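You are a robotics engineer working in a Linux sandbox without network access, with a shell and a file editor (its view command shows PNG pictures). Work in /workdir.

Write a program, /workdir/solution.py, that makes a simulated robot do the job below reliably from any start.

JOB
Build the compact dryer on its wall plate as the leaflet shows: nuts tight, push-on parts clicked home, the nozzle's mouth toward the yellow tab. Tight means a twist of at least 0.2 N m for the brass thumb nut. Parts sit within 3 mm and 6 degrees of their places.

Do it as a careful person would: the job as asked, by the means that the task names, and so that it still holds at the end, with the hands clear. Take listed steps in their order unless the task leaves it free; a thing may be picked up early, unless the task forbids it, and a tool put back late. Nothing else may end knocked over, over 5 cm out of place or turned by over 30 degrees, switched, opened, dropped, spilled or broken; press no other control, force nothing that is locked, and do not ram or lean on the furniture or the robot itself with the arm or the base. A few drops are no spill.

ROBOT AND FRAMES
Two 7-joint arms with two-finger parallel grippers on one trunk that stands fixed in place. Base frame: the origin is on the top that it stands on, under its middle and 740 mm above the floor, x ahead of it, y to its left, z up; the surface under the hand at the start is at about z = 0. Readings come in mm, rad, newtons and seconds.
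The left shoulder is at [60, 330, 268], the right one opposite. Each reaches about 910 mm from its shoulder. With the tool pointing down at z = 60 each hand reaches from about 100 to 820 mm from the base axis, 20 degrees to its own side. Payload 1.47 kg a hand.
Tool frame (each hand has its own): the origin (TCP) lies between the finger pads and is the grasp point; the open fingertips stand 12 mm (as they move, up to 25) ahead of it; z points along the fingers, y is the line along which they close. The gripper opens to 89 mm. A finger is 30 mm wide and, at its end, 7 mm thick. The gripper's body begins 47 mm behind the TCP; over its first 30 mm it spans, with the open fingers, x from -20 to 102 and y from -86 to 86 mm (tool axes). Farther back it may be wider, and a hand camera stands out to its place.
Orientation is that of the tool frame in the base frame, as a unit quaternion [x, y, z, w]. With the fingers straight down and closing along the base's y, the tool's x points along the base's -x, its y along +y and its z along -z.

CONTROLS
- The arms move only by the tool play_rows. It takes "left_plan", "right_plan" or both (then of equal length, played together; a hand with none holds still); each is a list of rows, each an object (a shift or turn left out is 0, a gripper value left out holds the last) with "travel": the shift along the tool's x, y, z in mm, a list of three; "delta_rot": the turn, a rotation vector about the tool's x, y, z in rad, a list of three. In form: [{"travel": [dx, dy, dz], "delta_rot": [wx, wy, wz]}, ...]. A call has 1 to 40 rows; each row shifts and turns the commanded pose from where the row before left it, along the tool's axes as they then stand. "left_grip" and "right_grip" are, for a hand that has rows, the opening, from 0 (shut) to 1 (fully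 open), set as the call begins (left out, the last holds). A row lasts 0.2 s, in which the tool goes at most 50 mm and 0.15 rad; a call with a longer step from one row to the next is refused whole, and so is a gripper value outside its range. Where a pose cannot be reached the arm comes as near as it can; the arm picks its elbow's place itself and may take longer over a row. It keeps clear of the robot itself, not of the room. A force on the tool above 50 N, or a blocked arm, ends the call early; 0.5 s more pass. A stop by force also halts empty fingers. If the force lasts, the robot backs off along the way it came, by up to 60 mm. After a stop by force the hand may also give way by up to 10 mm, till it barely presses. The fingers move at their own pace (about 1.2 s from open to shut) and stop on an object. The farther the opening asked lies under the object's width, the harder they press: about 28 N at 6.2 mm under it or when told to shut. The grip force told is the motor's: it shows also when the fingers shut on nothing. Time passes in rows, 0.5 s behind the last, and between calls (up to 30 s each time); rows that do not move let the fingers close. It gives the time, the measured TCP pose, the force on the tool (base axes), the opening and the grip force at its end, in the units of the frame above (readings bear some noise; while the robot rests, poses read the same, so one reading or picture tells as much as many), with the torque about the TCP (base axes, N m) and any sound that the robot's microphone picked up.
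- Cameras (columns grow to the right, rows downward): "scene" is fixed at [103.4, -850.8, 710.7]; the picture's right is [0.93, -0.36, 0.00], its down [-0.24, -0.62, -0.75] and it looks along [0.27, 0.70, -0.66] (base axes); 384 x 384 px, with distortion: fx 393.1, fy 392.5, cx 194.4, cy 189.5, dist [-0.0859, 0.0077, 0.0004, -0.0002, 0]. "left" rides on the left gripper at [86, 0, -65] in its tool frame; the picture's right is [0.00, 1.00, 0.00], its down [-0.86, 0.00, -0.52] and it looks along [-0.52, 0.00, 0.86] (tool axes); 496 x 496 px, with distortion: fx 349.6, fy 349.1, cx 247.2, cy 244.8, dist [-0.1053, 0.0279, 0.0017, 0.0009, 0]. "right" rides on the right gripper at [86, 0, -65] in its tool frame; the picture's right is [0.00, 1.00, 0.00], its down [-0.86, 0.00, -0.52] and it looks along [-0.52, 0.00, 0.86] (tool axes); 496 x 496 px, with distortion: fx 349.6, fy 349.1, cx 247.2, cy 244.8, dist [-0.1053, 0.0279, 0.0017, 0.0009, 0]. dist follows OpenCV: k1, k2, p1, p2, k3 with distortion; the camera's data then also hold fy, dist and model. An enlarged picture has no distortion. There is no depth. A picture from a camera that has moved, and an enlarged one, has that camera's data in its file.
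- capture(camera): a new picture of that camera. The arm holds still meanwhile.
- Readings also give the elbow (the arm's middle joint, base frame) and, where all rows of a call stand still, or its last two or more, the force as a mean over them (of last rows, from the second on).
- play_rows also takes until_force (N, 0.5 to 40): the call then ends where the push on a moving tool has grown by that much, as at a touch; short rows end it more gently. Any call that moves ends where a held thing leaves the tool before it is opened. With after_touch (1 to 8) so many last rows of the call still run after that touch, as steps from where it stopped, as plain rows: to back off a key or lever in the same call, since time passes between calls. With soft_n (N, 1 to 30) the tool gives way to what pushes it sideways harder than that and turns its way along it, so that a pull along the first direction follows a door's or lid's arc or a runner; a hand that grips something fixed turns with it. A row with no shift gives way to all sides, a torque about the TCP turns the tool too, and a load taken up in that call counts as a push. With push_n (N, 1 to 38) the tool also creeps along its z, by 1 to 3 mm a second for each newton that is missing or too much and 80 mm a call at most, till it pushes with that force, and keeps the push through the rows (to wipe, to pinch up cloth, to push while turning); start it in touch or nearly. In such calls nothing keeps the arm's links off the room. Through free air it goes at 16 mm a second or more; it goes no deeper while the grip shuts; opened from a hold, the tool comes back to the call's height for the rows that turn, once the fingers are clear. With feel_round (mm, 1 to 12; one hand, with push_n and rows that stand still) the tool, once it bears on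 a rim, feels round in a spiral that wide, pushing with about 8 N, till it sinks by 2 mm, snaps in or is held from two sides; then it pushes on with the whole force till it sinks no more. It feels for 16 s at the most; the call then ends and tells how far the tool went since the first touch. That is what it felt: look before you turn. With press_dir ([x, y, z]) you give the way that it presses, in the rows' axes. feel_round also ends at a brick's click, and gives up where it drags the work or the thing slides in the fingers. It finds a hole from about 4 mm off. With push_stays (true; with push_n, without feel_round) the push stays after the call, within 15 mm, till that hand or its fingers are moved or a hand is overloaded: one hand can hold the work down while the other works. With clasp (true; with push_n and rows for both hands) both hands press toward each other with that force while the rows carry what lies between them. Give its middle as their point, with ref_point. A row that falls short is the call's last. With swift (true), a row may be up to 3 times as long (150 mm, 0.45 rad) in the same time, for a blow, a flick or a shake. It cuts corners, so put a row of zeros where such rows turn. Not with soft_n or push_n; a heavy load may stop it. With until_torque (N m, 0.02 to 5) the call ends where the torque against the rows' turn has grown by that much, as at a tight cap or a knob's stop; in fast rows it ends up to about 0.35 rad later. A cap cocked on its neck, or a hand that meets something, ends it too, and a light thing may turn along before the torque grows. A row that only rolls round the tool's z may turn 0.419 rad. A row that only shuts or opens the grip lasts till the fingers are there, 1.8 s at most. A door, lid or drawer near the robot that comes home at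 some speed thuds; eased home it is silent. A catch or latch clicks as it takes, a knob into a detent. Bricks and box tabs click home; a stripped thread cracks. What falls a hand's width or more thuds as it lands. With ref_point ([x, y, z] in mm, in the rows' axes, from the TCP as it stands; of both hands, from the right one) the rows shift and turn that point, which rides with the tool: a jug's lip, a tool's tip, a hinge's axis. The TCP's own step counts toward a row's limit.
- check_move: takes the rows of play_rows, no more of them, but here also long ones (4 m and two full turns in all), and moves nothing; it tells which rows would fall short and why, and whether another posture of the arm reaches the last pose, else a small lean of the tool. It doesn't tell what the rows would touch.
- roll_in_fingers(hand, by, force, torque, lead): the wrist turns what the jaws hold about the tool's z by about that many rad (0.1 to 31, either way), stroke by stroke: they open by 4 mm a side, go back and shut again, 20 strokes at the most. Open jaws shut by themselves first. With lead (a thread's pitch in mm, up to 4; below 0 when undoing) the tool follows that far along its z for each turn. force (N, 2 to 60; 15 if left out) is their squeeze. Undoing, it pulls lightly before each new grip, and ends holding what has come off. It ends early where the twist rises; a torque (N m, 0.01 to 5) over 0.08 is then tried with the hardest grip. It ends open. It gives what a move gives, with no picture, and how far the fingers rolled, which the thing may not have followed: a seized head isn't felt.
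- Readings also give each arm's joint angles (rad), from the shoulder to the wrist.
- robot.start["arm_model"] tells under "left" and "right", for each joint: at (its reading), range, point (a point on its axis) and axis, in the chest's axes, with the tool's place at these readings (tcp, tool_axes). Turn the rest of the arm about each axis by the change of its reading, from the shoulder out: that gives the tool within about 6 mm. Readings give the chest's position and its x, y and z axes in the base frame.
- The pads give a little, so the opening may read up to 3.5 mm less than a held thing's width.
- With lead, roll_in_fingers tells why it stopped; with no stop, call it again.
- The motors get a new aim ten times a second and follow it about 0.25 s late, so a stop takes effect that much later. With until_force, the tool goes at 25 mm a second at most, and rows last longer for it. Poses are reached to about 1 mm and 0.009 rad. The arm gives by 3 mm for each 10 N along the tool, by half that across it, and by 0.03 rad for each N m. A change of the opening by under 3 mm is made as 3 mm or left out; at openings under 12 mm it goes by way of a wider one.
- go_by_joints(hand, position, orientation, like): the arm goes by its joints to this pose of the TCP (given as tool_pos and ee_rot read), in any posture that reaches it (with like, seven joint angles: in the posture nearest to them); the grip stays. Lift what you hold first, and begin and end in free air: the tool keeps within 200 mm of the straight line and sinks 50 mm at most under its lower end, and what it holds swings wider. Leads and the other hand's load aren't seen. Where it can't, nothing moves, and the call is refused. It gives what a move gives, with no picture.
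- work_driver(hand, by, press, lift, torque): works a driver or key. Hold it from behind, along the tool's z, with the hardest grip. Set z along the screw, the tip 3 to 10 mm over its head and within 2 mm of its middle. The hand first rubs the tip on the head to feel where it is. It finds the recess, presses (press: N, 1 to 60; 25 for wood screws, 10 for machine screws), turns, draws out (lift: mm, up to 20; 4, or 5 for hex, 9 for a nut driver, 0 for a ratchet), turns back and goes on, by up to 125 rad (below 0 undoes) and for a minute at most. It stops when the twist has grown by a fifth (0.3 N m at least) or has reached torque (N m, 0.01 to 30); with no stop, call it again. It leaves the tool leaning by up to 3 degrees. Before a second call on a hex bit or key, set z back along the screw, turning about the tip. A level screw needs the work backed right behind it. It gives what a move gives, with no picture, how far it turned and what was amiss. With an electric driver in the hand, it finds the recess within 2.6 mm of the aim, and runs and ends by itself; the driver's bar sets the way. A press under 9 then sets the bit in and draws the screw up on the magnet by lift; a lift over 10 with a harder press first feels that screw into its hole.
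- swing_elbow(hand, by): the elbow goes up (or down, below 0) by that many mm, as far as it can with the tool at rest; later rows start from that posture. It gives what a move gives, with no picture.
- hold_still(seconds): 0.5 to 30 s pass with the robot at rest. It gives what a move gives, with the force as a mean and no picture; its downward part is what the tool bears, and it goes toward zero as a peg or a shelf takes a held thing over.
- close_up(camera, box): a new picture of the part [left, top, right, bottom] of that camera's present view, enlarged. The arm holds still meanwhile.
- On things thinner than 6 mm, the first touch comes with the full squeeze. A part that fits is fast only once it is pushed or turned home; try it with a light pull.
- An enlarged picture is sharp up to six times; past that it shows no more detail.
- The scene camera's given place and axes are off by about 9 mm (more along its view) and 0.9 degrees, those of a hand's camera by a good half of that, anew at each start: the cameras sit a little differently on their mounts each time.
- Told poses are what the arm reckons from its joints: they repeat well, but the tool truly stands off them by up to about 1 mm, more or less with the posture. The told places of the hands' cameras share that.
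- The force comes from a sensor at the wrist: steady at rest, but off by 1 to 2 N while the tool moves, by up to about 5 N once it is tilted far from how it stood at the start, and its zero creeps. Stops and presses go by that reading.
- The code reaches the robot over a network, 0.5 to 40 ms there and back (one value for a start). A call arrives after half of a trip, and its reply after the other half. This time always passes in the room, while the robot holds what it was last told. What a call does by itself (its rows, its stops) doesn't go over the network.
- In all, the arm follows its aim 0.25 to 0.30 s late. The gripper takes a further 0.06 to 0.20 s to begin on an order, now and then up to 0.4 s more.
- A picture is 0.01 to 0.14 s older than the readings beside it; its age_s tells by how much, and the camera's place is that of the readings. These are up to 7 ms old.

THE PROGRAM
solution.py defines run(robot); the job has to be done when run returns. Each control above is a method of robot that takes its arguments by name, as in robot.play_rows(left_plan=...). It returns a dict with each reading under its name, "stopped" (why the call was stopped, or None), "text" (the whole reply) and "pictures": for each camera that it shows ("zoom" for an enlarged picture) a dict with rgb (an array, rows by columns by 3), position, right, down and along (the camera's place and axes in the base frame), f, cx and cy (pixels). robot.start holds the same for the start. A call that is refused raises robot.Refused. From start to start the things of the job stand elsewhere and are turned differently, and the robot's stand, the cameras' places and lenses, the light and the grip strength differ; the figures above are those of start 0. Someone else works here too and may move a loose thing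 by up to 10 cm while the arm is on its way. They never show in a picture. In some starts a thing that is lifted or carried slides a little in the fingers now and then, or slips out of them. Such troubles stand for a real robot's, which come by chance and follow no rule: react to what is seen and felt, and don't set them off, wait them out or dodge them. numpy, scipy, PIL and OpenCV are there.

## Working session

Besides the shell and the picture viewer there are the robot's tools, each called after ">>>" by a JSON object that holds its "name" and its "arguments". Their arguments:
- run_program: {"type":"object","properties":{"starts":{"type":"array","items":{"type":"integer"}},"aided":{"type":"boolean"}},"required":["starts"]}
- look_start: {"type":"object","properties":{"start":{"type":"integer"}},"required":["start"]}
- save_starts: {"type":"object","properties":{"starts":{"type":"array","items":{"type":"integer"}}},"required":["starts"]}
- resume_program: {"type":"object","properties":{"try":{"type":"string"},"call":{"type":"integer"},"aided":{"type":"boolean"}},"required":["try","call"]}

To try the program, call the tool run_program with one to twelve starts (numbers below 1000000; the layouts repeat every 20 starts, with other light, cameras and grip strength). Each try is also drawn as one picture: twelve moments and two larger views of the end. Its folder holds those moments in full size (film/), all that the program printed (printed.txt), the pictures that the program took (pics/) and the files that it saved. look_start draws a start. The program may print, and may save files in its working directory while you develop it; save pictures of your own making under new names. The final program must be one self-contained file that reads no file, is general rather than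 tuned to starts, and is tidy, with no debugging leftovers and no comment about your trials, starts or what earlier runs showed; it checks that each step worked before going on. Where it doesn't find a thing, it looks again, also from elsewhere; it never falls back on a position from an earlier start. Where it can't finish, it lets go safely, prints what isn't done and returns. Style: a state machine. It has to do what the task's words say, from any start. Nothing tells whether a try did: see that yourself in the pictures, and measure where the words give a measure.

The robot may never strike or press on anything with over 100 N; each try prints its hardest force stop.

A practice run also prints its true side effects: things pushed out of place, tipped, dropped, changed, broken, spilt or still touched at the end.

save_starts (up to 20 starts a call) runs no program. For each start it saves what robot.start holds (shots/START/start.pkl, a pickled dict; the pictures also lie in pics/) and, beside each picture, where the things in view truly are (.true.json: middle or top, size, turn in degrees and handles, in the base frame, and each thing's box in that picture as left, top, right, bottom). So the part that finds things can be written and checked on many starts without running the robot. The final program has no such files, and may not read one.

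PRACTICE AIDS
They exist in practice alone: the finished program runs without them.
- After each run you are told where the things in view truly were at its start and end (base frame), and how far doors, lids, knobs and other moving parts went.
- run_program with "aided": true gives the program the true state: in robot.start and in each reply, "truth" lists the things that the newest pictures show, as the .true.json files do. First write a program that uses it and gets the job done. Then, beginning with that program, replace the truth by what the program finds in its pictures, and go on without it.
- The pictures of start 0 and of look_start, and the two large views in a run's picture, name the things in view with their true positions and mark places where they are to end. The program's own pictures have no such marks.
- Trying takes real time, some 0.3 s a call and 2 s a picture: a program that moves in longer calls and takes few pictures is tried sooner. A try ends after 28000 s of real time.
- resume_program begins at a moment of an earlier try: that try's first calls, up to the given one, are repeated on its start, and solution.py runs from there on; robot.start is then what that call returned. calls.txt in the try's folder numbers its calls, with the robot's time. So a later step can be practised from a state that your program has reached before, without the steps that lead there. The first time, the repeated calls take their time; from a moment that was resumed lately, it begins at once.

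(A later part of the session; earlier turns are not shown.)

>>> {"name": "run_program", "arguments": {"starts": [22,26], "aided": true}}

```text
start 22: the program ran to its end; ended at 3121 s after 2029 calls; force stops 3, the hardest at 58 N; side effects: none; picture: runs/024_start22/film.png
truly, at the start (base frame, mm): white capacitor middle [511.0, 184.0, 26.0], turned -77.0 degrees; fan motor middle [424.0, -439.0, 27.0], turned -150.0 degrees; black fan housing middle [473.0, -244.0, 30.0], turned 88.0 degrees; blue timer middle [454.0, -125.0, 14.0], turned -93.0 degrees; green terminal block middle [236.0, -229.0, 8.0], turned 67.0 degrees; red fuse carrier middle [186.0, 235.0, 7.0], turned 7.0 degrees; orange fan middle [77.0, -154.0, 11.0], turned -49.0 degrees; brass thumb nut middle [499.0, 49.0, 10.0], turned 143.0 degrees; brass thumb nut middle [500.0, -341.0, 10.0], turned -91.0 degrees; yellow air filter middle [356.0, -208.0, 9.0], turned 71.0 degrees; brown heater middle [432.0, 261.0, 39.0], turned -81.0 degrees; white dryer cover middle [480.0, 430.0, 56.0], turned 126.0 degrees; air nozzle middle [258.0, 437.0, 21.0], turned 157.0 degrees; teal button cap middle [325.0, 179.0, 10.0], turned -92.0 degrees; dryer leaflet middle [641.0, -31.0, 133.0], turned -90.0 degrees; dryer wall plate middle [357.0, 40.0, 41.0], turned -90.0 degrees
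truly, at the end (base frame, mm): white capacitor middle [311.0, 46.0, 30.0], turned 165.0 degrees; fan motor middle [399.0, 67.0, 31.0], turned -101.0 degrees; black fan housing middle [473.0, -244.0, 30.0], turned 88.0 degrees; blue timer middle [414.0, -23.0, 25.0], turned 92.0 degrees; green terminal block middle [306.0, -17.0, 18.0], turned 91.0 degrees; red fuse carrier middle [313.0, 105.0, 20.0], turned -89.0 degrees; orange fan middle [77.0, -154.0, 11.0], turned -49.0 degrees; brass thumb nut middle [499.0, 49.0, 10.0], turned 143.0 degrees; brass thumb nut middle [500.0, -341.0, 10.0], turned -91.0 degrees; yellow air filter middle [356.0, -208.0, 9.0], turned 71.0 degrees; brown heater middle [432.0, 261.0, 39.0], turned -81.0 degrees; white dryer cover middle [480.0, 430.0, 56.0], turned 126.0 degrees; air nozzle middle [258.0, 437.0, 21.0], turned 157.0 degrees; teal button cap middle [325.0, 179.0, 10.0], turned -92.0 degrees; white valve head middle [415.0, 640.0, 26.0], turned -90.0 degrees; white valve head middle [415.0, 690.0, 26.0], turned -90.0 degrees
Not fitted: capacitor, fan, fan housing, thumb nut, thumb nut, heater, air filter, cover, button cap, nozzle (the capacitor was not found).

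start 26: the program ran to its end; ended at 1469 s after 909 calls; force stops 0; side effects: none; picture: runs/024_start26/film.png
truly, at the start (base frame, mm): white capacitor middle [245.0, 10.0, 26.0], turned -171.0 degrees; fan motor middle [134.0, 85.0, 27.0], turned 68.0 degrees; black fan housing middle [424.0, -195.0, 30.0], turned -94.0 degrees; blue timer middle [333.0, 21.0, 14.0], turned -173.0 degrees; green terminal block middle [511.0, 183.0, 8.0], turned -95.0 degrees; red fuse carrier middle [324.0, 415.0, 7.0], turned -15.0 degrees; orange fan middle [328.0, -142.0, 11.0], turned -180.0 degrees; brass thumb nut middle [400.0, 2.0, 10.0], turned 152.0 degrees; brass thumb nut middle [193.0, -115.0, 10.0], turned 48.0 degrees; yellow air filter middle [267.0, -282.0, 9.0], turned -156.0 degrees; brown heater middle [639.0, 410.0, 20.0], turned 15.0 degrees; white dryer cover middle [442.0, 586.0, 56.0], turned 173.0 degrees; air nozzle middle [333.0, 355.0, 21.0], turned -91.0 degrees; teal button cap middle [197.0, 381.0, 10.0], turned -7.0 degrees; dryer wall plate middle [357.0, 190.0, 41.0], turned -90.0 degrees; dryer leaflet middle [649.0, 155.0, 133.0], turned -90.0 degrees
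truly, at the end (base frame, mm): white capacitor middle [354.0, 124.0, 30.0], turned 34.0 degrees; fan motor middle [402.0, 211.0, 31.0], turned 131.0 degrees; black fan housing middle [391.0, 212.0, 53.0], turned -91.0 degrees; blue timer middle [413.0, 122.0, 25.0], turned 90.0 degrees; green terminal block middle [305.0, 130.0, 18.0], turned -90.0 degrees; red fuse carrier middle [315.0, 252.0, 20.0], turned 90.0 degrees; orange fan middle [402.0, 211.0, 53.0], turned -36.0 degrees; brass thumb nut middle [400.0, 2.0, 10.0], turned 152.0 degrees; brass thumb nut middle [360.0, 169.0, 14.0], turned 97.0 degrees; yellow air filter middle [267.0, -282.0, 9.0], turned -156.0 degrees; brown heater middle [639.0, 410.0, 20.0], turned 15.0 degrees; white dryer cover middle [442.0, 586.0, 56.0], turned 173.0 degrees; air nozzle middle [333.0, 355.0, 21.0], turned -91.0 degrees; teal button cap middle [197.0, 381.0, 10.0], turned -7.0 degrees; white valve head middle [415.0, 740.0, 26.0], turned -90.0 degrees; white valve head middle [415.0, 790.0, 26.0], turned -90.0 degrees
Not fitted: thumb nut, thumb nut, heater, air filter, cover, button cap, nozzle (no hand reaches the thumb nut).
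```

```bash
cd /workdir; ls; wc -l src/*; cat dev/mk.sh; cat dev/sum.sh; cat dev/lg.sh; cat dev/drop.py
```

```text
__pycache__
dev
pics
runs
shots
solution.py
src
start0
   218 src/a_geometry.py
   230 src/b_things.py
   147 src/c_vision.py
   247 src/d_search.py
   310 src/e_arm.py
   160 src/f_parts.py
   138 src/g_plan.py
   630 src/h_job.py
  2080 total
#!/bin/bash
# mk.sh [checkpoint.pkl] [extra.py]: development build -> solution.py
cd /workdir; { cat src/[a-y]*.py dev/dbg.py; echo "RESUME = '/workdir/$1'"; [ -n "$2" ] && cat $2; } > solution.py; python3 -m py_compile solution.py
#!/bin/bash
# sum.sh NNN: the events of each try of a run
for d in /workdir/runs/$1_*/; do echo "== $(basename $d)"; grep "SETBACK\|SLIPPED\|left the tool\|leant\|REFUSED\|swin\|moved?\|^missing\|blocked\|Traceback" $d/log.txt | cut -c1-${W:-170} | head -${N:-25}; grep -c CHECKPOINT $d/log.txt; done
#!/bin/bash
# lg.sh run [from] [to]: condensed log
f=$(ls -d /workdir/runs/$1*/ | head -1)log.txt
sed -n "${2:-1},${3:-\$}p" $f | grep -v "^  ov\|^STATE\|^  miss" | awk '!(/^  #/ && !/heard|stopped|roll|REFUSED|check|push_n/)' | cut -c1-${W:-190}

# ---- practice only: let each part fall once
_align, _carry, _DONE = Job.align, Job.carry, set()
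_RNG = [None]
def _rng(job):
    if _RNG[0] is None: _RNG[0] = np.random.default_rng(int(abs(job.plate.pose[1, 3] * 1000)) + SEED)
    return _RNG[0]
def _drop(job, goal):
    arm = job.arm
    for up in range(0, 120, 8):
        g = shift(z=up) @ goal
        if job.room().clear(place(g, arm.hull(job.transfer.width + 10, place(job.held, job.part.skin))), 4): break
    if not arm.travel(arm.route(arm.aim, g, job.room(), arm.hull(job.transfer.width, place(job.held, job.part.skin)))): return
    _DONE.add(job.part); log("DROPPING", job.part.name, place(arm.pose @ job.held, job.part.centre))
    arm.grip(job.transfer.width + 10)
    raise Setback("dropped on purpose")
def align(self):
    r = _rng(self)
    if self.part not in _DONE and self.part.name not in SPARE_PARTS:
        inward = (self.plate.pose - self.transfer.goal)[:3, 3] * (1, 1, 0)
        size = 6 if self.part.hides_plate else 25
        goal = shift(*r.uniform(-size, size, 2), r.uniform(0, 15)) @ self.arm.aim @ turn(Y, r.uniform(-15, 15) * (not self.part.hides_plate))
        if r.random() < ON_TABLE_SHARE:
            spot = self.free_spots(self.part)[0]
            goal = shift(*(spot - goal[:3, 3]) * (1, 1, 0)) @ goal @ turn(Y, r.choice([-30, 30]) * (not self.part.hides_plate))
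            goal[2, 3] = 120
        _drop(self, goal)
    return _align(self)
Job.align = align
SEED, ON_TABLE_SHARE, SPARE_PARTS = 0, 0.25, []
```

```bash
cd /workdir; cat src/h_job.py
```

```text
# ---------------------------------------------------------------------------
# What is known of the table, and how the hands look at it
# ---------------------------------------------------------------------------

SURVEY_HEIGHT = 520
SURVEY_SPOTS = [(340, 165), (340, -165), (340, 495), (340, -495), (200, 0), (500, 330), (500, -330), (480, 0),
                (220, 560), (220, -560), (480, 600), (480, -600), (230, 200), (230, -200)]
# How far a fit may shift along, and turn about, each axis (mm and rad).
IN_HAND = np.array([3, 0.3, 0.15, 0.002, 0.01, 0.03])
SLIPPED = np.array([4, 0.3, 4, 0.01, 0.2, 0.1])
NEARBY = np.array([2, 2, 1, 0.001, 0.001, 0.02])
ASKEW = np.array([2, 2, 1.5, 0.04, 0.04, 0.04])
SEATED = np.array([0.7, 0.7, 2, 0.01, 0.01, 0.03])


class Workplace:
    """The two arms, of which one works while the other waits aside, and the things on the table."""

    def __init__(self, robot):
        self.arms = [Arm(robot, side) for side in ("left", "right")]
        self.body = Thing("robot", robot_shape([arm.chain.base for arm in self.arms]))
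        self.body.pose = np.eye(4)
        self.plate, self.leaflet = Assembly("wall plate", plate_shape()), Thing("leaflet", leaflet_shape())
        self.parts = dryer_parts()
        self.bare = set()
        self.plate_seen_by = None

    def things(self, *ignored):
        return [(thing.shape, thing.pose) for thing in (self.body, self.plate, self.leaflet, *self.parts)
                if thing.pose is not None and thing not in ignored]

    def room(self, *ignored):
        return Room(self.things(*ignored))

    def missing(self):
        return [part for part in self.parts if part.pose is None and not part.fitted]

    def free_spots(self, part):
        """Bare spots of the table within easy reach, those with the most room for the part first."""
        room, middle, rated = self.room(part), self.plate.pose[:3, 3], []
        distances = cv2.distanceTransform(np.uint8(room.heights(2) < 2), cv2.DIST_L2, 3)
        for cell in self.bare:
            spot = np.array([*cell, 0.0])
            reach = min(np.linalg.norm(spot[:2] - arm.chain.base) for arm in self.arms)
            if 170 < spot[0] < 480 and reach > 255 and np.linalg.norm(spot - middle) < 400:
                space = distances[tuple((spot[:2] - Room.CORNER).astype(int))]
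                rated.append((min(space, 130) - 0.1 * np.linalg.norm(spot - middle), space, spot))
        spots = []
        for _, space, spot in sorted(rated, key=lambda entry: -entry[0]):
            if space > 50 and len(spots) < 10 and all(np.linalg.norm(spot - other) > 60 for other in spots):
                spots.append(spot)
        return spots

    def travel(self, arm, goal, room, then=()):
        """Bring an empty hand to the goal, the other one out of its way first. Tells whether that could be done."""
        poses = arm.route(arm.aim, goal, room, arm.hull())
        if poses is None:
            return False
        if arm is not self.arm and not self.arm.parked:
            self.park()
        self.arm = arm
        return arm.travel(poses, then)

    def park(self):
        arm = self.arm
        if not self.travel(arm, arm.chain.aside, self.room()):
            arm.move(shift(z=max(0, 300 - arm.pose[2, 3])) @ arm.pose)
            arm.unwind(arm.chain.aside)
        elif abs(arm.joints[2]) > 1:
            arm.unwind(arm.chain.aside)
        arm.parked = True

    def visit(self, target, distance, slant, rolls=(0, 60, -60, 120, -120)):
        """Bring a hand's camera to look at the target. Tells whether that could be done."""
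        target, room = np.asarray(target, float), self.room()
        effort = {arm: np.linalg.norm(target[:2] - arm.chain.base) - 120 * (arm is self.arm) for arm in self.arms}
        for arm, roll in itertools.product(sorted(self.arms, key=effort.get), rolls):
            facing = heading(target[:2] - arm.chain.base) + 180 + roll
            if self.travel(arm, viewpoint(target, distance, slant, facing), room):
                if arm.width < FULL_OPENING - 5:
                    arm.grip(FULL_OPENING)
                return True
        return False

    def overview(self):
        """A wide picture from the working hand, and its colours."""
        view = self.arm.look()
        if self.arm.wood is None:
            self.arm.wood = wood_colour(view)
        return view, colour_map(view, self.arm.wood)

    def close_look(self, thing, pose, margin=10):
        corners = place(pose, thing.shape.corners())
        around = brick(*zip(corners.min(0) - margin, corners.max(0) + margin))
        return self.arm.look(around, self.things(thing))

    def note_bare_table(self, view, labels):
        cells = np.array([(x, y, 0) for x in range(100, 600, 20) for y in range(-800, 801, 20)])
        pixels = view.project(cells)
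        cells, pixels = cells[view.contains(pixels)], pixels[view.contains(pixels)].astype(int)
        space = cv2.distanceTransform(np.uint8(labels == 0), cv2.DIST_L2, 3)[pixels[:, 1], pixels[:, 0]]
        self.bare.update((x, y) for x, y, _ in cells[space * view.eye[2] / view.focal > 35])

    def forget_moved_parts(self, view, labels):
        """Give up the places of the parts that should be in the picture, but where it shows bare table."""
        for part in self.parts:
            if part.pose is not None and view.contains(view.project(part.middle()), 20):
                outline = silhouette(view, [(part.shape, part.pose)])
                if np.mean(labels[outline] == 0) > 0.8:
                    log("moved?", part.name)  #DEV
                    part.last_seen, part.pose = part.middle(), None

    def shows(self, part, view, pose, agreed):
        """Whether the picture bears out that the part is at this pose, its edges agreeing that well."""
        tinted = colour_agreement(view, coloured(colour_map(view, self.arm.wood), part.colours), part.shape, pose)
        log("shows", part.name, agreed, tinted, place(pose, part.centre), pose[2, 2])  #DEV
        show("rec", view, [(part.shape, pose)])  #DEV
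        return agreed > 0.72 or agreed > 0.35 and tinted > 0.45 and agreed + tinted > 1.15

    def look_for_parts(self, view, labels, strictly):
        """Try the missing parts, resting as usual, on each patch of the picture that no known thing accounts for.

        Returns the patches that are left, each as a part that it may be and its place.
        """
        left = []
        for spot in spots(view, labels, self.things()):
            middle = view.on_level(spot.pixel, 0.4 * min(spot.girth, 140)) * (1, 1, 0)
            likely = [part for part in self.missing() if 0.5 < spot.girth / part.girth < 1.65
                      and spot.share(part.colours) > 0.6 and spot.share(part.colours[:1]) > 0.15]
            if likely and spot.stands_alone and np.linalg.norm(middle - self.plate.pose[:3, 3]) < 700:
                size = max(np.ptp(part.shape.corners(), axis=0).max() for part in likely) * 0.7 + 10
                close = self.arm.look(middle + brick((-size, size), (-size, size), (0, 40)), self.things())
                fits = [(*locate(part.shape, [close], part.rests, middle), part) for part in likely]
                for pose, agreed, part in sorted(fits, key=lambda entry: -entry[1]):
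                    if self.shows(part, close, pose, agreed) and (agreed > 0.72 or not strictly):
                        part.pose = pose
                        break
                else:
                    left += [(part, middle) for part in likely]
        return left

    def hunt(self, part, spot, spread, top, roll):
        """Look from three sides for a part that may lie any way, within spread of the spot and up to that high."""
        size = np.ptp(part.skin, axis=0).max() / 2
        around = spot + brick(*[(-spread - size, spread + size)] * 2, (0, top))
        views, tints = [], []
        for slant, turned in ((0, 0), (26, -75), (26, 75)):
            rolls = [wrap(roll + turned + more) for more in (0, 30, -30, 60, -60)]
            if self.visit(spot + top / 2 * Z, 260 + spread, slant, rolls):
                views.append(self.arm.look(around, self.things()))
                tints.append(coloured(colour_map(views[-1], self.arm.wood), part.colours))
        if len(views) < 2:
            return
        keep_hunt(self, part, views, tints, spot, spread, top)  #DEV
        self.judge_hunt(part, views, tints, spot, spread, top)

    def judge_hunt(self, part, views, tints, spot, spread, top):
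        size = np.ptp(part.skin, axis=0).max() / 2
        middles = [spot + height * Z for height in np.arange(25, top + size, 55)]
        rated = []
        for pose, agreed in locate_anyhow(part.shape, part.period, views, tints, middles, spread):
            points = place(pose, part.skin)
            sunk = np.any([solid.encloses(place(invert(at), points), 2) for shape, at in self.things()
                           for solid in shape.solids] + [points[:, 2] < -3], axis=0).mean()
            tinted = np.mean([colour_agreement(view, tint, part.shape, pose) for view, tint in zip(views, tints)])
            log("hunt", agreed, tinted, sunk, evidence(part.shape, views, pose), place(pose, part.centre), pose[:3, 2])  #DEV
            rated.append((agreed + 0.3 * tinted - 2 * sunk, pose))
        merit, pose = max(rated, key=lambda entry: entry[0])
        log("hunted", part.name, merit, place(pose, part.centre), pose[:3, 2], part.at_rest(pose))  #DEV
        for view in views: show("hunt", view, [(part.shape, pose)])  #DEV
        if merit > 0.62:
            part.pose = fit(part.shape, views, part.nearest_rest(pose))[0] if part.at_rest(pose) else pose

    def sight_plate(self, views, in_front=()):
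        """Find the plate again, with all that is fitted on it, in these pictures (the widest one first)."""
        plate = self.plate
        for view in views:
            view.blockers[1:] = [*in_front, *self.things(plate, self.body, self.leaflet)]
        plate.pose = shift(z=-plate.pose[2, 3]) @ plate.pose
        pose, agreed = track(plate.shape, views, plate.pose, 4, NEARBY)
        if agreed < 0.5:
            guesses = [plate.pose @ turn(Z, yaw) for yaw in range(-10, 11)]
            ranked = sorted(scan(plate.shape, views[0], guesses, 1.2, 25), key=lambda entry: -entry[0])
            fits = [track(plate.shape, views, guess, 4, 2 * NEARBY) for _, guess in ranked[:3]]
            pose, agreed = max([(pose, agreed), *fits], key=lambda entry: entry[1])
        if agreed < 0.7:
            pose, agreed = settle(plate.shape, views, (pose, agreed), NEARBY)
        log("base", agreed, (pose - plate.pose)[:3, 3], heading(pose[:3, 0]), pose[:3, 3])  #DEV
        for view in views: show("base", view, [(plate.shape, pose)])  #DEV
        self.plate_seen_by = self.arm if agreed > 0.42 else None
        if self.plate_seen_by is None:
            raise Setback("the plate is not where it was")
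        plate.pose = pose


# ---------------------------------------------------------------------------
# The job, as a state machine: each state is a method that returns the next state
# ---------------------------------------------------------------------------

PATIENCE = 24
# Roll from the arm's own heading, slant and distance.
CALIBRATION_VIEWS = [(0, 10, 400), (-60, 34, 290), (-130, 18, 270), (60, 36, 340), (130, 22, 280), (90, 20, 260),
                     (-90, 20, 300), (30, 30, 280)]
NUT_TORQUE, NUT_PITCH = 0.3, 1.0
# A push-on part that is this near to its place is in its socket, resting on the catch.
CATCH = 6.5


class Job(Workplace):
    def __init__(self, robot):
        super().__init__(robot)
        self.part, self.transfer, self.held = None, None, None
        self.failed_picks, self.uncalibrated = [], list(self.arms)
        self.patience, self.trouble = PATIENCE, None

    def run(self):
        """Each pick and each setback costs patience, and each fitted part restores it."""
        state = self.start
        while state:
            log("STATE", state.__name__, self.part and self.part.name)  #DEV
            try:
                state = state()
            except Setback as setback:
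                log("SETBACK", setback)  #DEV
                self.patience, self.trouble = self.patience - 2, setback
                state = self.recover if self.patience > -8 else self.report

    # -- getting to know the table

    def start(self):
        for arm in self.arms:
            arm.move(shift(z=max(0, 380 - arm.pose[2, 3])) @ arm.pose)
        for arm in reversed(self.arms):
            arm.unwind(arm.chain.aside)
            arm.parked = True
        return self.find_plate

    def find_plate(self):
        plate = self.plate
        for spot in ([] if plate.pose is None else [plate.pose[:2, 3]]) + SURVEY_SPOTS:
            if self.visit((*spot, 0), SURVEY_HEIGHT, 0):
                view, labels = self.overview()
                for patch in spots(view, labels, self.things(plate)):
                    if 120 < patch.girth < 260:
                        pose, agreed = locate(plate.shape, [view], [(np.eye(4), 360)], view.on_level(patch.pixel, 0))
                        log("plate", agreed, pose[:3, 3])  #DEV
                        if agreed > 0.48 and view.contains(view.project(pose[:3, 3]), 60):
                            plate.pose, self.plate_seen_by = pose, self.arm
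                            return self.find_leaflet if self.leaflet.pose is None else self.calibrate_cameras
        raise Setback("the plate was not found")

    def find_leaflet(self):
        """The leaflet stands behind the plate; it is the one thing tall enough to be in a hand's way."""
        leaflet = self.leaflet
        leaflet.pose = behind = self.plate.pose @ shift(x=180)
        for aside in (0, 120, -120):
            if self.visit(place(behind, (-130, aside, 0)), SURVEY_HEIGHT, 0):
                view = self.arm.look()
                guesses = [behind @ turn(Z, yaw) for yaw in range(-12, 13)]
                pose = max(scan(leaflet.shape, view, guesses, 3.0, 110), key=lambda entry: entry[0])[1]
                pose = fit(leaflet.shape, [view], pose, reaches=(8, 5, 3))[0]
                agreed = Match(view, leaflet.shape, pose, 5).weights.mean()
                log("leaflet", agreed, place(pose, leaflet.centre), heading(pose[:3, 0]))  #DEV
                show("leaf", view, [(leaflet.shape, pose)])  #DEV
                if agreed > 0.6:
                    leaflet.pose = pose
                    break
        return self.calibrate_cameras

    def calibrate_cameras(self):
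        """Find how each hand's camera sits on its mount, from a few views of the plate."""
        middle = place(self.plate.pose, (0, 0, 20))
        around = place(self.plate.pose, brick((-108, 108), (-108, 108), (0, 30)))
        for arm in sorted(self.uncalibrated, key=lambda arm: arm is not self.arm):
            views, room = [], self.room()
            for roll, slant, distance in CALIBRATION_VIEWS:
< truncated lines 279-341 >
...             log("transfer", part.name, transfer.arm.side, transfer.final, transfer.width, transfer.opening, "pick", transfer.arm.chain.describe(part.pose @ transfer.grip), "put", transfer.arm.chain.describe(transfer.goal @ transfer.grip), transfer.goal[:3, 3])  #DEV
                    return self.inspect
        if not self.failed_picks:
            raise Setback(f"no hand reaches the {due.name}")
        self.failed_picks.clear()
        return self.choose

    def approach(self, transfer, room):
        """Bring the hand over the part, if the whole transfer can be done. Tells whether it can."""
        arm, part = transfer.arm, transfer.part
        pick, put = part.pose @ transfer.grip, transfer.goal @ transfer.grip
        if any(arm is other and gap(pick, pose)[0] < 10 and gap(pick, pose)[1] < 25 for other, pose in self.failed_picks):
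            return False
        onward = transfer.planned_route(part.pose, room)
        if onward is None:
            return False
        if transfer.final and part.hides_plate and self.plate_seen_by is not arm:
            if not self.travel(arm, shift(z=HOVER) @ put, self.room()):
                return False
            self.sight_plate([arm.look()])
        return self.travel(arm, pick @ shift(z=-HOVER), self.room(), then=[[pick], onward, [put]])

    def inspect(self):
        """See that the part is still there and lies as was thought, and just where."""
        part, before = self.part, self.part.pose
        view = self.close_look(part, before, 15)
        pose, agreed = track(part.shape, [view], before, 5, ON_TABLE if part.at_rest(before) else ASKEW)
        if part.at_rest(before):
            fresh, fresh_agreed = locate(part.shape, [view], part.rests, part.middle() * (1, 1, 0))
            log("inspect evidence", evidence(part.shape, [view], pose), evidence(part.shape, [view], fresh), gap(pose, fresh))  #DEV
            if evidence(part.shape, [view], fresh) > evidence(part.shape, [view], pose) + 3:
                pose, agreed = fresh, fresh_agreed
        pose = part.nearest_alike(pose, before)
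        distance, angle = gap(pose, before)
        log("inspect", distance, angle)  #DEV
        as_thought = distance < 8 and angle < 8
        if not self.shows(part, view, pose, agreed) or agreed < 0.72 and not as_thought:
            self.lose_sight()
            raise Setback(f"the {part.name} is not where it was")
        part.pose = pose
        return self.grasp if as_thought else self.choose

    def grasp(self):
        arm, part, transfer = self.arm, self.part, self.transfer
        tool = part.pose @ transfer.grip
        self.failed_picks.append((arm, tool))
        arm.move(tool @ shift(z=-40), width=transfer.opening)
        met = arm.feel(tool[:3, 3] - arm.aim[:3, 3], 6)
        view = self.close_look(part, part.pose)
        pose, agreed = max(fit(part.shape, [view], part.pose, NEARBY, (3, 2, 1.2, 0.8)),
                           track(part.shape, [view], part.pose, 3, NEARBY), key=lambda entry: entry[1])
        if met or agreed < 0.45 and not self.shows(part, view, pose, agreed):
            self.lose_sight()
            raise Setback("the fingers met something on their way down" if met else f"the {part.name} has moved")
        log("grasp off", agreed, (invert(arm.pose) @ pose - invert(transfer.grip))[:3, 3])  #DEV
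        transfer.origin, pose = part.pose, part.nearest_alike(pose, part.pose)
        arm.grip(max(transfer.width - 12, 0))
        if not self.holding():
            self.lose_sight()
            raise Setback(f"the fingers did not close on the {part.name}")
        self.held, part.pose = part.squared_up(invert(arm.pose) @ pose, invert(transfer.grip)), None
        return self.try_pull if transfer.final and gap(pose, transfer.goal)[0] < 8 else self.carry

    def holding(self):
        return -5 < self.arm.width - self.transfer.width < 2.5

    def lose_sight(self):
        self.part.last_seen, self.part.pose = self.part.middle(), None

    def try_pull(self):
        """Lift a part off the plate gently; if it is fast there already, it stays."""
        low = self.arm.aim
        if self.arm.feel(6 * Z, 5, stride=1) and self.holding():
            self.arm.move(low)
            self.part.fast = True
            return self.tighten if self.part.thread else self.release
        return self.carry

    # -- carrying it

    def carry(self):
        if not self.arm.travel(self.transfer.carrying(self.arm.aim, self.held, self.room())):
            raise Setback(f"there is no way to carry the {self.part.name}")
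        return self.align if self.transfer.final else self.set_down

    def measure_hold(self):
        """See how the part sits in the fingers; returns the picture."""
        arm, part = self.arm, self.part
        start, axes = arm.pose @ self.held, arm.pose[:3, :3]
        view = self.close_look(part, start, 10)
        del view.blockers[1:]
        firm, agreed = fit(part.shape, [view], start, IN_HAND, (3, 2, 1.2, 0.8, 0.6), axes)
        loose, better = fit(part.shape, [view], start, SLIPPED, (5, 3, 2, 1.2, 0.8, 0.6), axes)
        if max(agreed, better) < 0.7:
            pads = arm.pose @ shift(z=12)
            slides = [pads @ shift(x, 0, z) @ turn(Y, angle) @ invert(pads) @ start
                      for x in (-6, 0, 6) for z in (-4, 3, 10) for angle in (-20, -10, 0, 10, 20)]
            fits = [fit(part.shape, [view], slide, SLIPPED, (4, 2.5, 1.5, 0.8), axes) for slide in slides]
            loose, better = max([(loose, better), *fits], key=lambda entry: evidence(part.shape, [view], entry[0]))
        for tag, p, a in (("firm", firm, agreed), ("loose", loose, better)):  #DEV
            log("hold", tag, a, (invert(arm.pose) @ p)[:3, 3] - self.held[:3, 3], np.degrees(rotvec_of(invert(arm.pose) @ p @ invert(self.held))))  #DEV
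        distance, angle = gap(firm, loose)
        slipped = better > agreed + 0.08 and (distance > 2 or angle > 2)
        if slipped: log("SLIPPED")  #DEV
        show("hold", view, [(part.shape, loose if slipped else firm)])  #DEV
        if not self.holding():
            raise Setback(f"the {part.name} has slipped out of the fingers")
        self.held = invert(arm.pose) @ (loose if slipped else firm)
        return view

    def set_down(self):
        arm, part, transfer = self.arm, self.part, self.transfer
        self.measure_hold()
        arm.move(shift(z=6) @ transfer.goal @ invert(self.held))
        arm.feel(-14 * Z, 2.5, stride=1.5)
        arm.grip(transfer.width + 16)
        part.pose, self.held = transfer.goal, None
        arm.move(arm.pose @ shift(z=-HOVER))
        return self.survey

    # -- fitting it

    def sight_seat(self, views, in_front=()):
        """Find the plate again; the part's goal follows it."""
        seat = invert(self.plate.pose) @ self.transfer.goal
        self.sight_plate(views, in_front)
        self.transfer.goal = self.plate.pose @ seat

    def align(self):
        """See the held part and what it goes on in the same pictures, and bring it right over its seat."""
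        arm, part, transfer = self.arm, self.part, self.transfer
        for _ in range(3):
            view = self.measure_hold()
            if not part.hides_plate:
                self.sight_seat([arm.look(), view], [(part.shape, arm.pose @ self.held)])
            goal = shift(z=part.entry + 4) @ transfer.goal @ invert(self.held)
            distance, angle = np.linalg.norm((goal - arm.pose)[:2, 3]), gap(goal, arm.pose)[1]
            arm.move(goal)
            if distance < 2 and angle < 2:
                break
        if part.name in OFFSET: arm.move(shift(*OFFSET[part.name]) @ goal)  #DEV
        return self.insert

    def height_over_seat(self):
        return (self.arm.pose @ self.held - self.transfer.goal)[2, 3]

    def insert(self):
        """Lower the part till it touches; where it stops short, feel round in widening circles."""
        arm, part, transfer = self.arm, self.part, self.transfer
        above, arm.heard_snap = arm.aim, False
        for radius in (0, 0.8, 1.6, 2.4, 3.2):
            if radius:
                arm.wiggle(radius, 6)
            arm.feel(-(self.height_over_seat() + 3) * Z, 4, stride=2)
            log("touch", radius, self.height_over_seat(), arm.force, (arm.pose - above)[:2, 3])  #DEV
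            if not self.holding():
                raise Setback(f"the {part.name} has slipped out of the fingers")
            if self.height_over_seat() < part.thread + (CATCH if part.click and radius else 2.8):
                return self.tighten if part.thread else self.push
        arm.move(shift(z=(above - arm.pose)[2, 3] + 4) @ arm.pose, stride=10)
        transfer.tries += 1
        if transfer.tries > 1 or part.hides_plate:
            self.plate_seen_by = None
            raise Setback(f"the {part.name} did not find its seat")
        return self.align

    def push(self):
        self.arm.feel(-(self.height_over_seat() + 9) * Z, 18 if self.part.click else 10, stride=1.5)
        self.part.fast = self.arm.heard_snap
        log("pushed", self.height_over_seat(), self.arm.force)  #DEV
        return self.release

    def tighten(self):
        """Take the nut afresh, with the wrist's axis on the stud's, and run it down till the twist is reached."""
        arm, part, transfer = self.arm, self.part, self.transfer
        upright = frame((arm.pose @ self.held)[:3, 3], transfer.goal[:3, :3])
        arm.grip(transfer.width + 10)
        part.pose, self.held = upright, None
        arm.move(upright @ transfer.grip)
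        for _ in range(5):
            arm.call("roll_in_fingers", hand=arm.side, by=31, force=15, torque=NUT_TORQUE, lead=NUT_PITCH)
            if arm.stopped:
                break
        part.fast = "torque asked" in arm.stopped
        return self.release

    def release(self):
        arm, part, transfer = self.arm, self.part, self.transfer
        arm.grip(transfer.width + 8)
        part.pose, self.held = transfer.goal, None
        arm.move(shift(z=45) @ arm.pose)
        return self.press if part.click and not part.fast else self.verify

    def press(self):
        """Push the part home with the shut fingers on its top."""
        arm, part, transfer = self.arm, self.part, self.transfer
        top = place(transfer.goal, (0, 0, part.click))
        above = frame(top + (fingertip(0) + 20) * Z, (transfer.goal @ transfer.grip)[:3, :3])
        arm.move(above)
        arm.grip(0)
        for force in (33, 40):
            arm.move(shift(z=-14) @ above)
            arm.feel(-24 * Z, force, stride=1.5)
            log("press", force, arm.pose[2, 3] - fingertip(0) - top[2])  #DEV
            if arm.heard_snap:
                break
        part.fast = arm.heard_snap
        arm.move(shift(z=10) @ above)
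        return self.verify

    def verify(self):
        """The part is fitted if it has clicked or taken the twist where it should, and is seen in its seat."""
        arm, part, transfer = self.arm, self.part, self.transfer
        arm.grip(FULL_OPENING)
        view = arm.look()
        if not part.hides_plate:
            self.sight_seat([view])
        view.blockers[1:] = self.things(part)
        pose, agreed = fit(part.shape, [view], transfer.goal, SEATED, (2.5, 1.6, 1.2, 0.8))
        loose, better = max((fit(part.shape, [view], shift(z=height) @ transfer.goal, ANYHOW, (5, 3, 2, 1.2, 0.8))
                             for height in (0, part.entry / 2, part.entry)), key=lambda entry: entry[1])
        log("verify", agreed, (pose - transfer.goal)[:3, 3], np.degrees(rotvec_of(pose @ invert(transfer.goal))), "loose", better, (loose - transfer.goal)[:3, 3], np.degrees(rotvec_of(loose @ invert(transfer.goal))), part.fast)  #DEV
        show("ver", view, [(part.shape, pose)])  #DEV
        if better > agreed + 0.15:
            pose, agreed = loose, better
        distance, angle = gap(*(at @ shift(*part.centre) for at in (part.nearest_alike(pose, transfer.goal), transfer.goal)))
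        seen_home = agreed > 0.35 and distance < 3.5 and angle < 8
        if not (part.fast if part.click else seen_home and (part.fast or not part.thread)):
            part.last_seen, part.pose = part.middle(), pose if agreed > 0.35 else None
            raise Setback(f"the {part.name} is not home")
        part.pose, part.fitted = None, True
        self.plate.take_in(part)
        self.patience, self.failed_picks = PATIENCE, []
        checkpoint(self)  #DEV
        return self.choose

    # -- when something went wrong, and the end

    def recover(self):
        """Get clear of whatever is near the fingers; a part that is still held goes back on the table."""
        arm, part = self.arm, self.part
        if self.held is not None:
            arm.grip(max(self.transfer.width - 12, 0))
            if self.holding():
                return self.put_back
            part.last_seen, self.held = place(arm.pose @ self.held, part.centre), None
            self.failed_picks.pop()
        return self.back_off

    def put_back(self):
        arm, part, transfer = self.arm, self.part, self.transfer
        here, room = arm.pose @ self.held, self.room()
        if gap(here, transfer.origin)[0] > 5 and self.patience > -4:
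            rest = part.resting(frame(axes=part.nearest_rest(here)[:3, :3]))
            goals = [shift(*spot) @ rest for spot in self.free_spots(part)]
            transfer.final = False
            for transfer.goal in [transfer.origin] * part.at_rest(transfer.origin) + goals:
                if arm.travel(transfer.carrying(arm.aim, self.held, room)):
                    return self.set_down
        arm.feel(-(place(here, part.skin)[:, 2].min() + 5) * Z, 2.5)
        part.last_seen, self.held = place(arm.pose @ self.held, part.centre), None
        return self.back_off

    def back_off(self):
        """Draw the hand back the way that it points, or else up, or else up and toward its own side."""
        arm = self.arm
        if self.transfer is not None and arm.width < self.transfer.width + 6:
            arm.grip(max(arm.width, self.transfer.width) + 8)
        upright = arm.chain.compose(arm.chain.describe(arm.pose) * (1, 1, 1, 1, 0, 0) + (0, 0, 120, 0, 0, 0))
        for goal in (arm.pose @ shift(z=-HOVER), shift(z=HOVER) @ arm.pose, upright, shift(60, arm.chain.base[1] / 4) @ upright):
            if arm.pose[2, 3] < 250 and arm.can_follow([straight(arm.pose, goal)]):
                arm.play(rows_through(arm.pose, straight(arm.pose, goal)))
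                break
        return self.survey if self.patience > 0 else self.finish

    def finish(self):
        if not self.arm.parked:
            self.park()
        return self.report

    def report(self):
        undone = [part.name for part in self.parts if not part.fitted]
        print(f"Not fitted: {', '.join(undone)} ({self.trouble})." if undone else "The dryer is built.")


def run(robot):
    robot = Spy(robot)  #DEV
    job = Job(robot)
    resume(job)  #DEV
    job.run()
```

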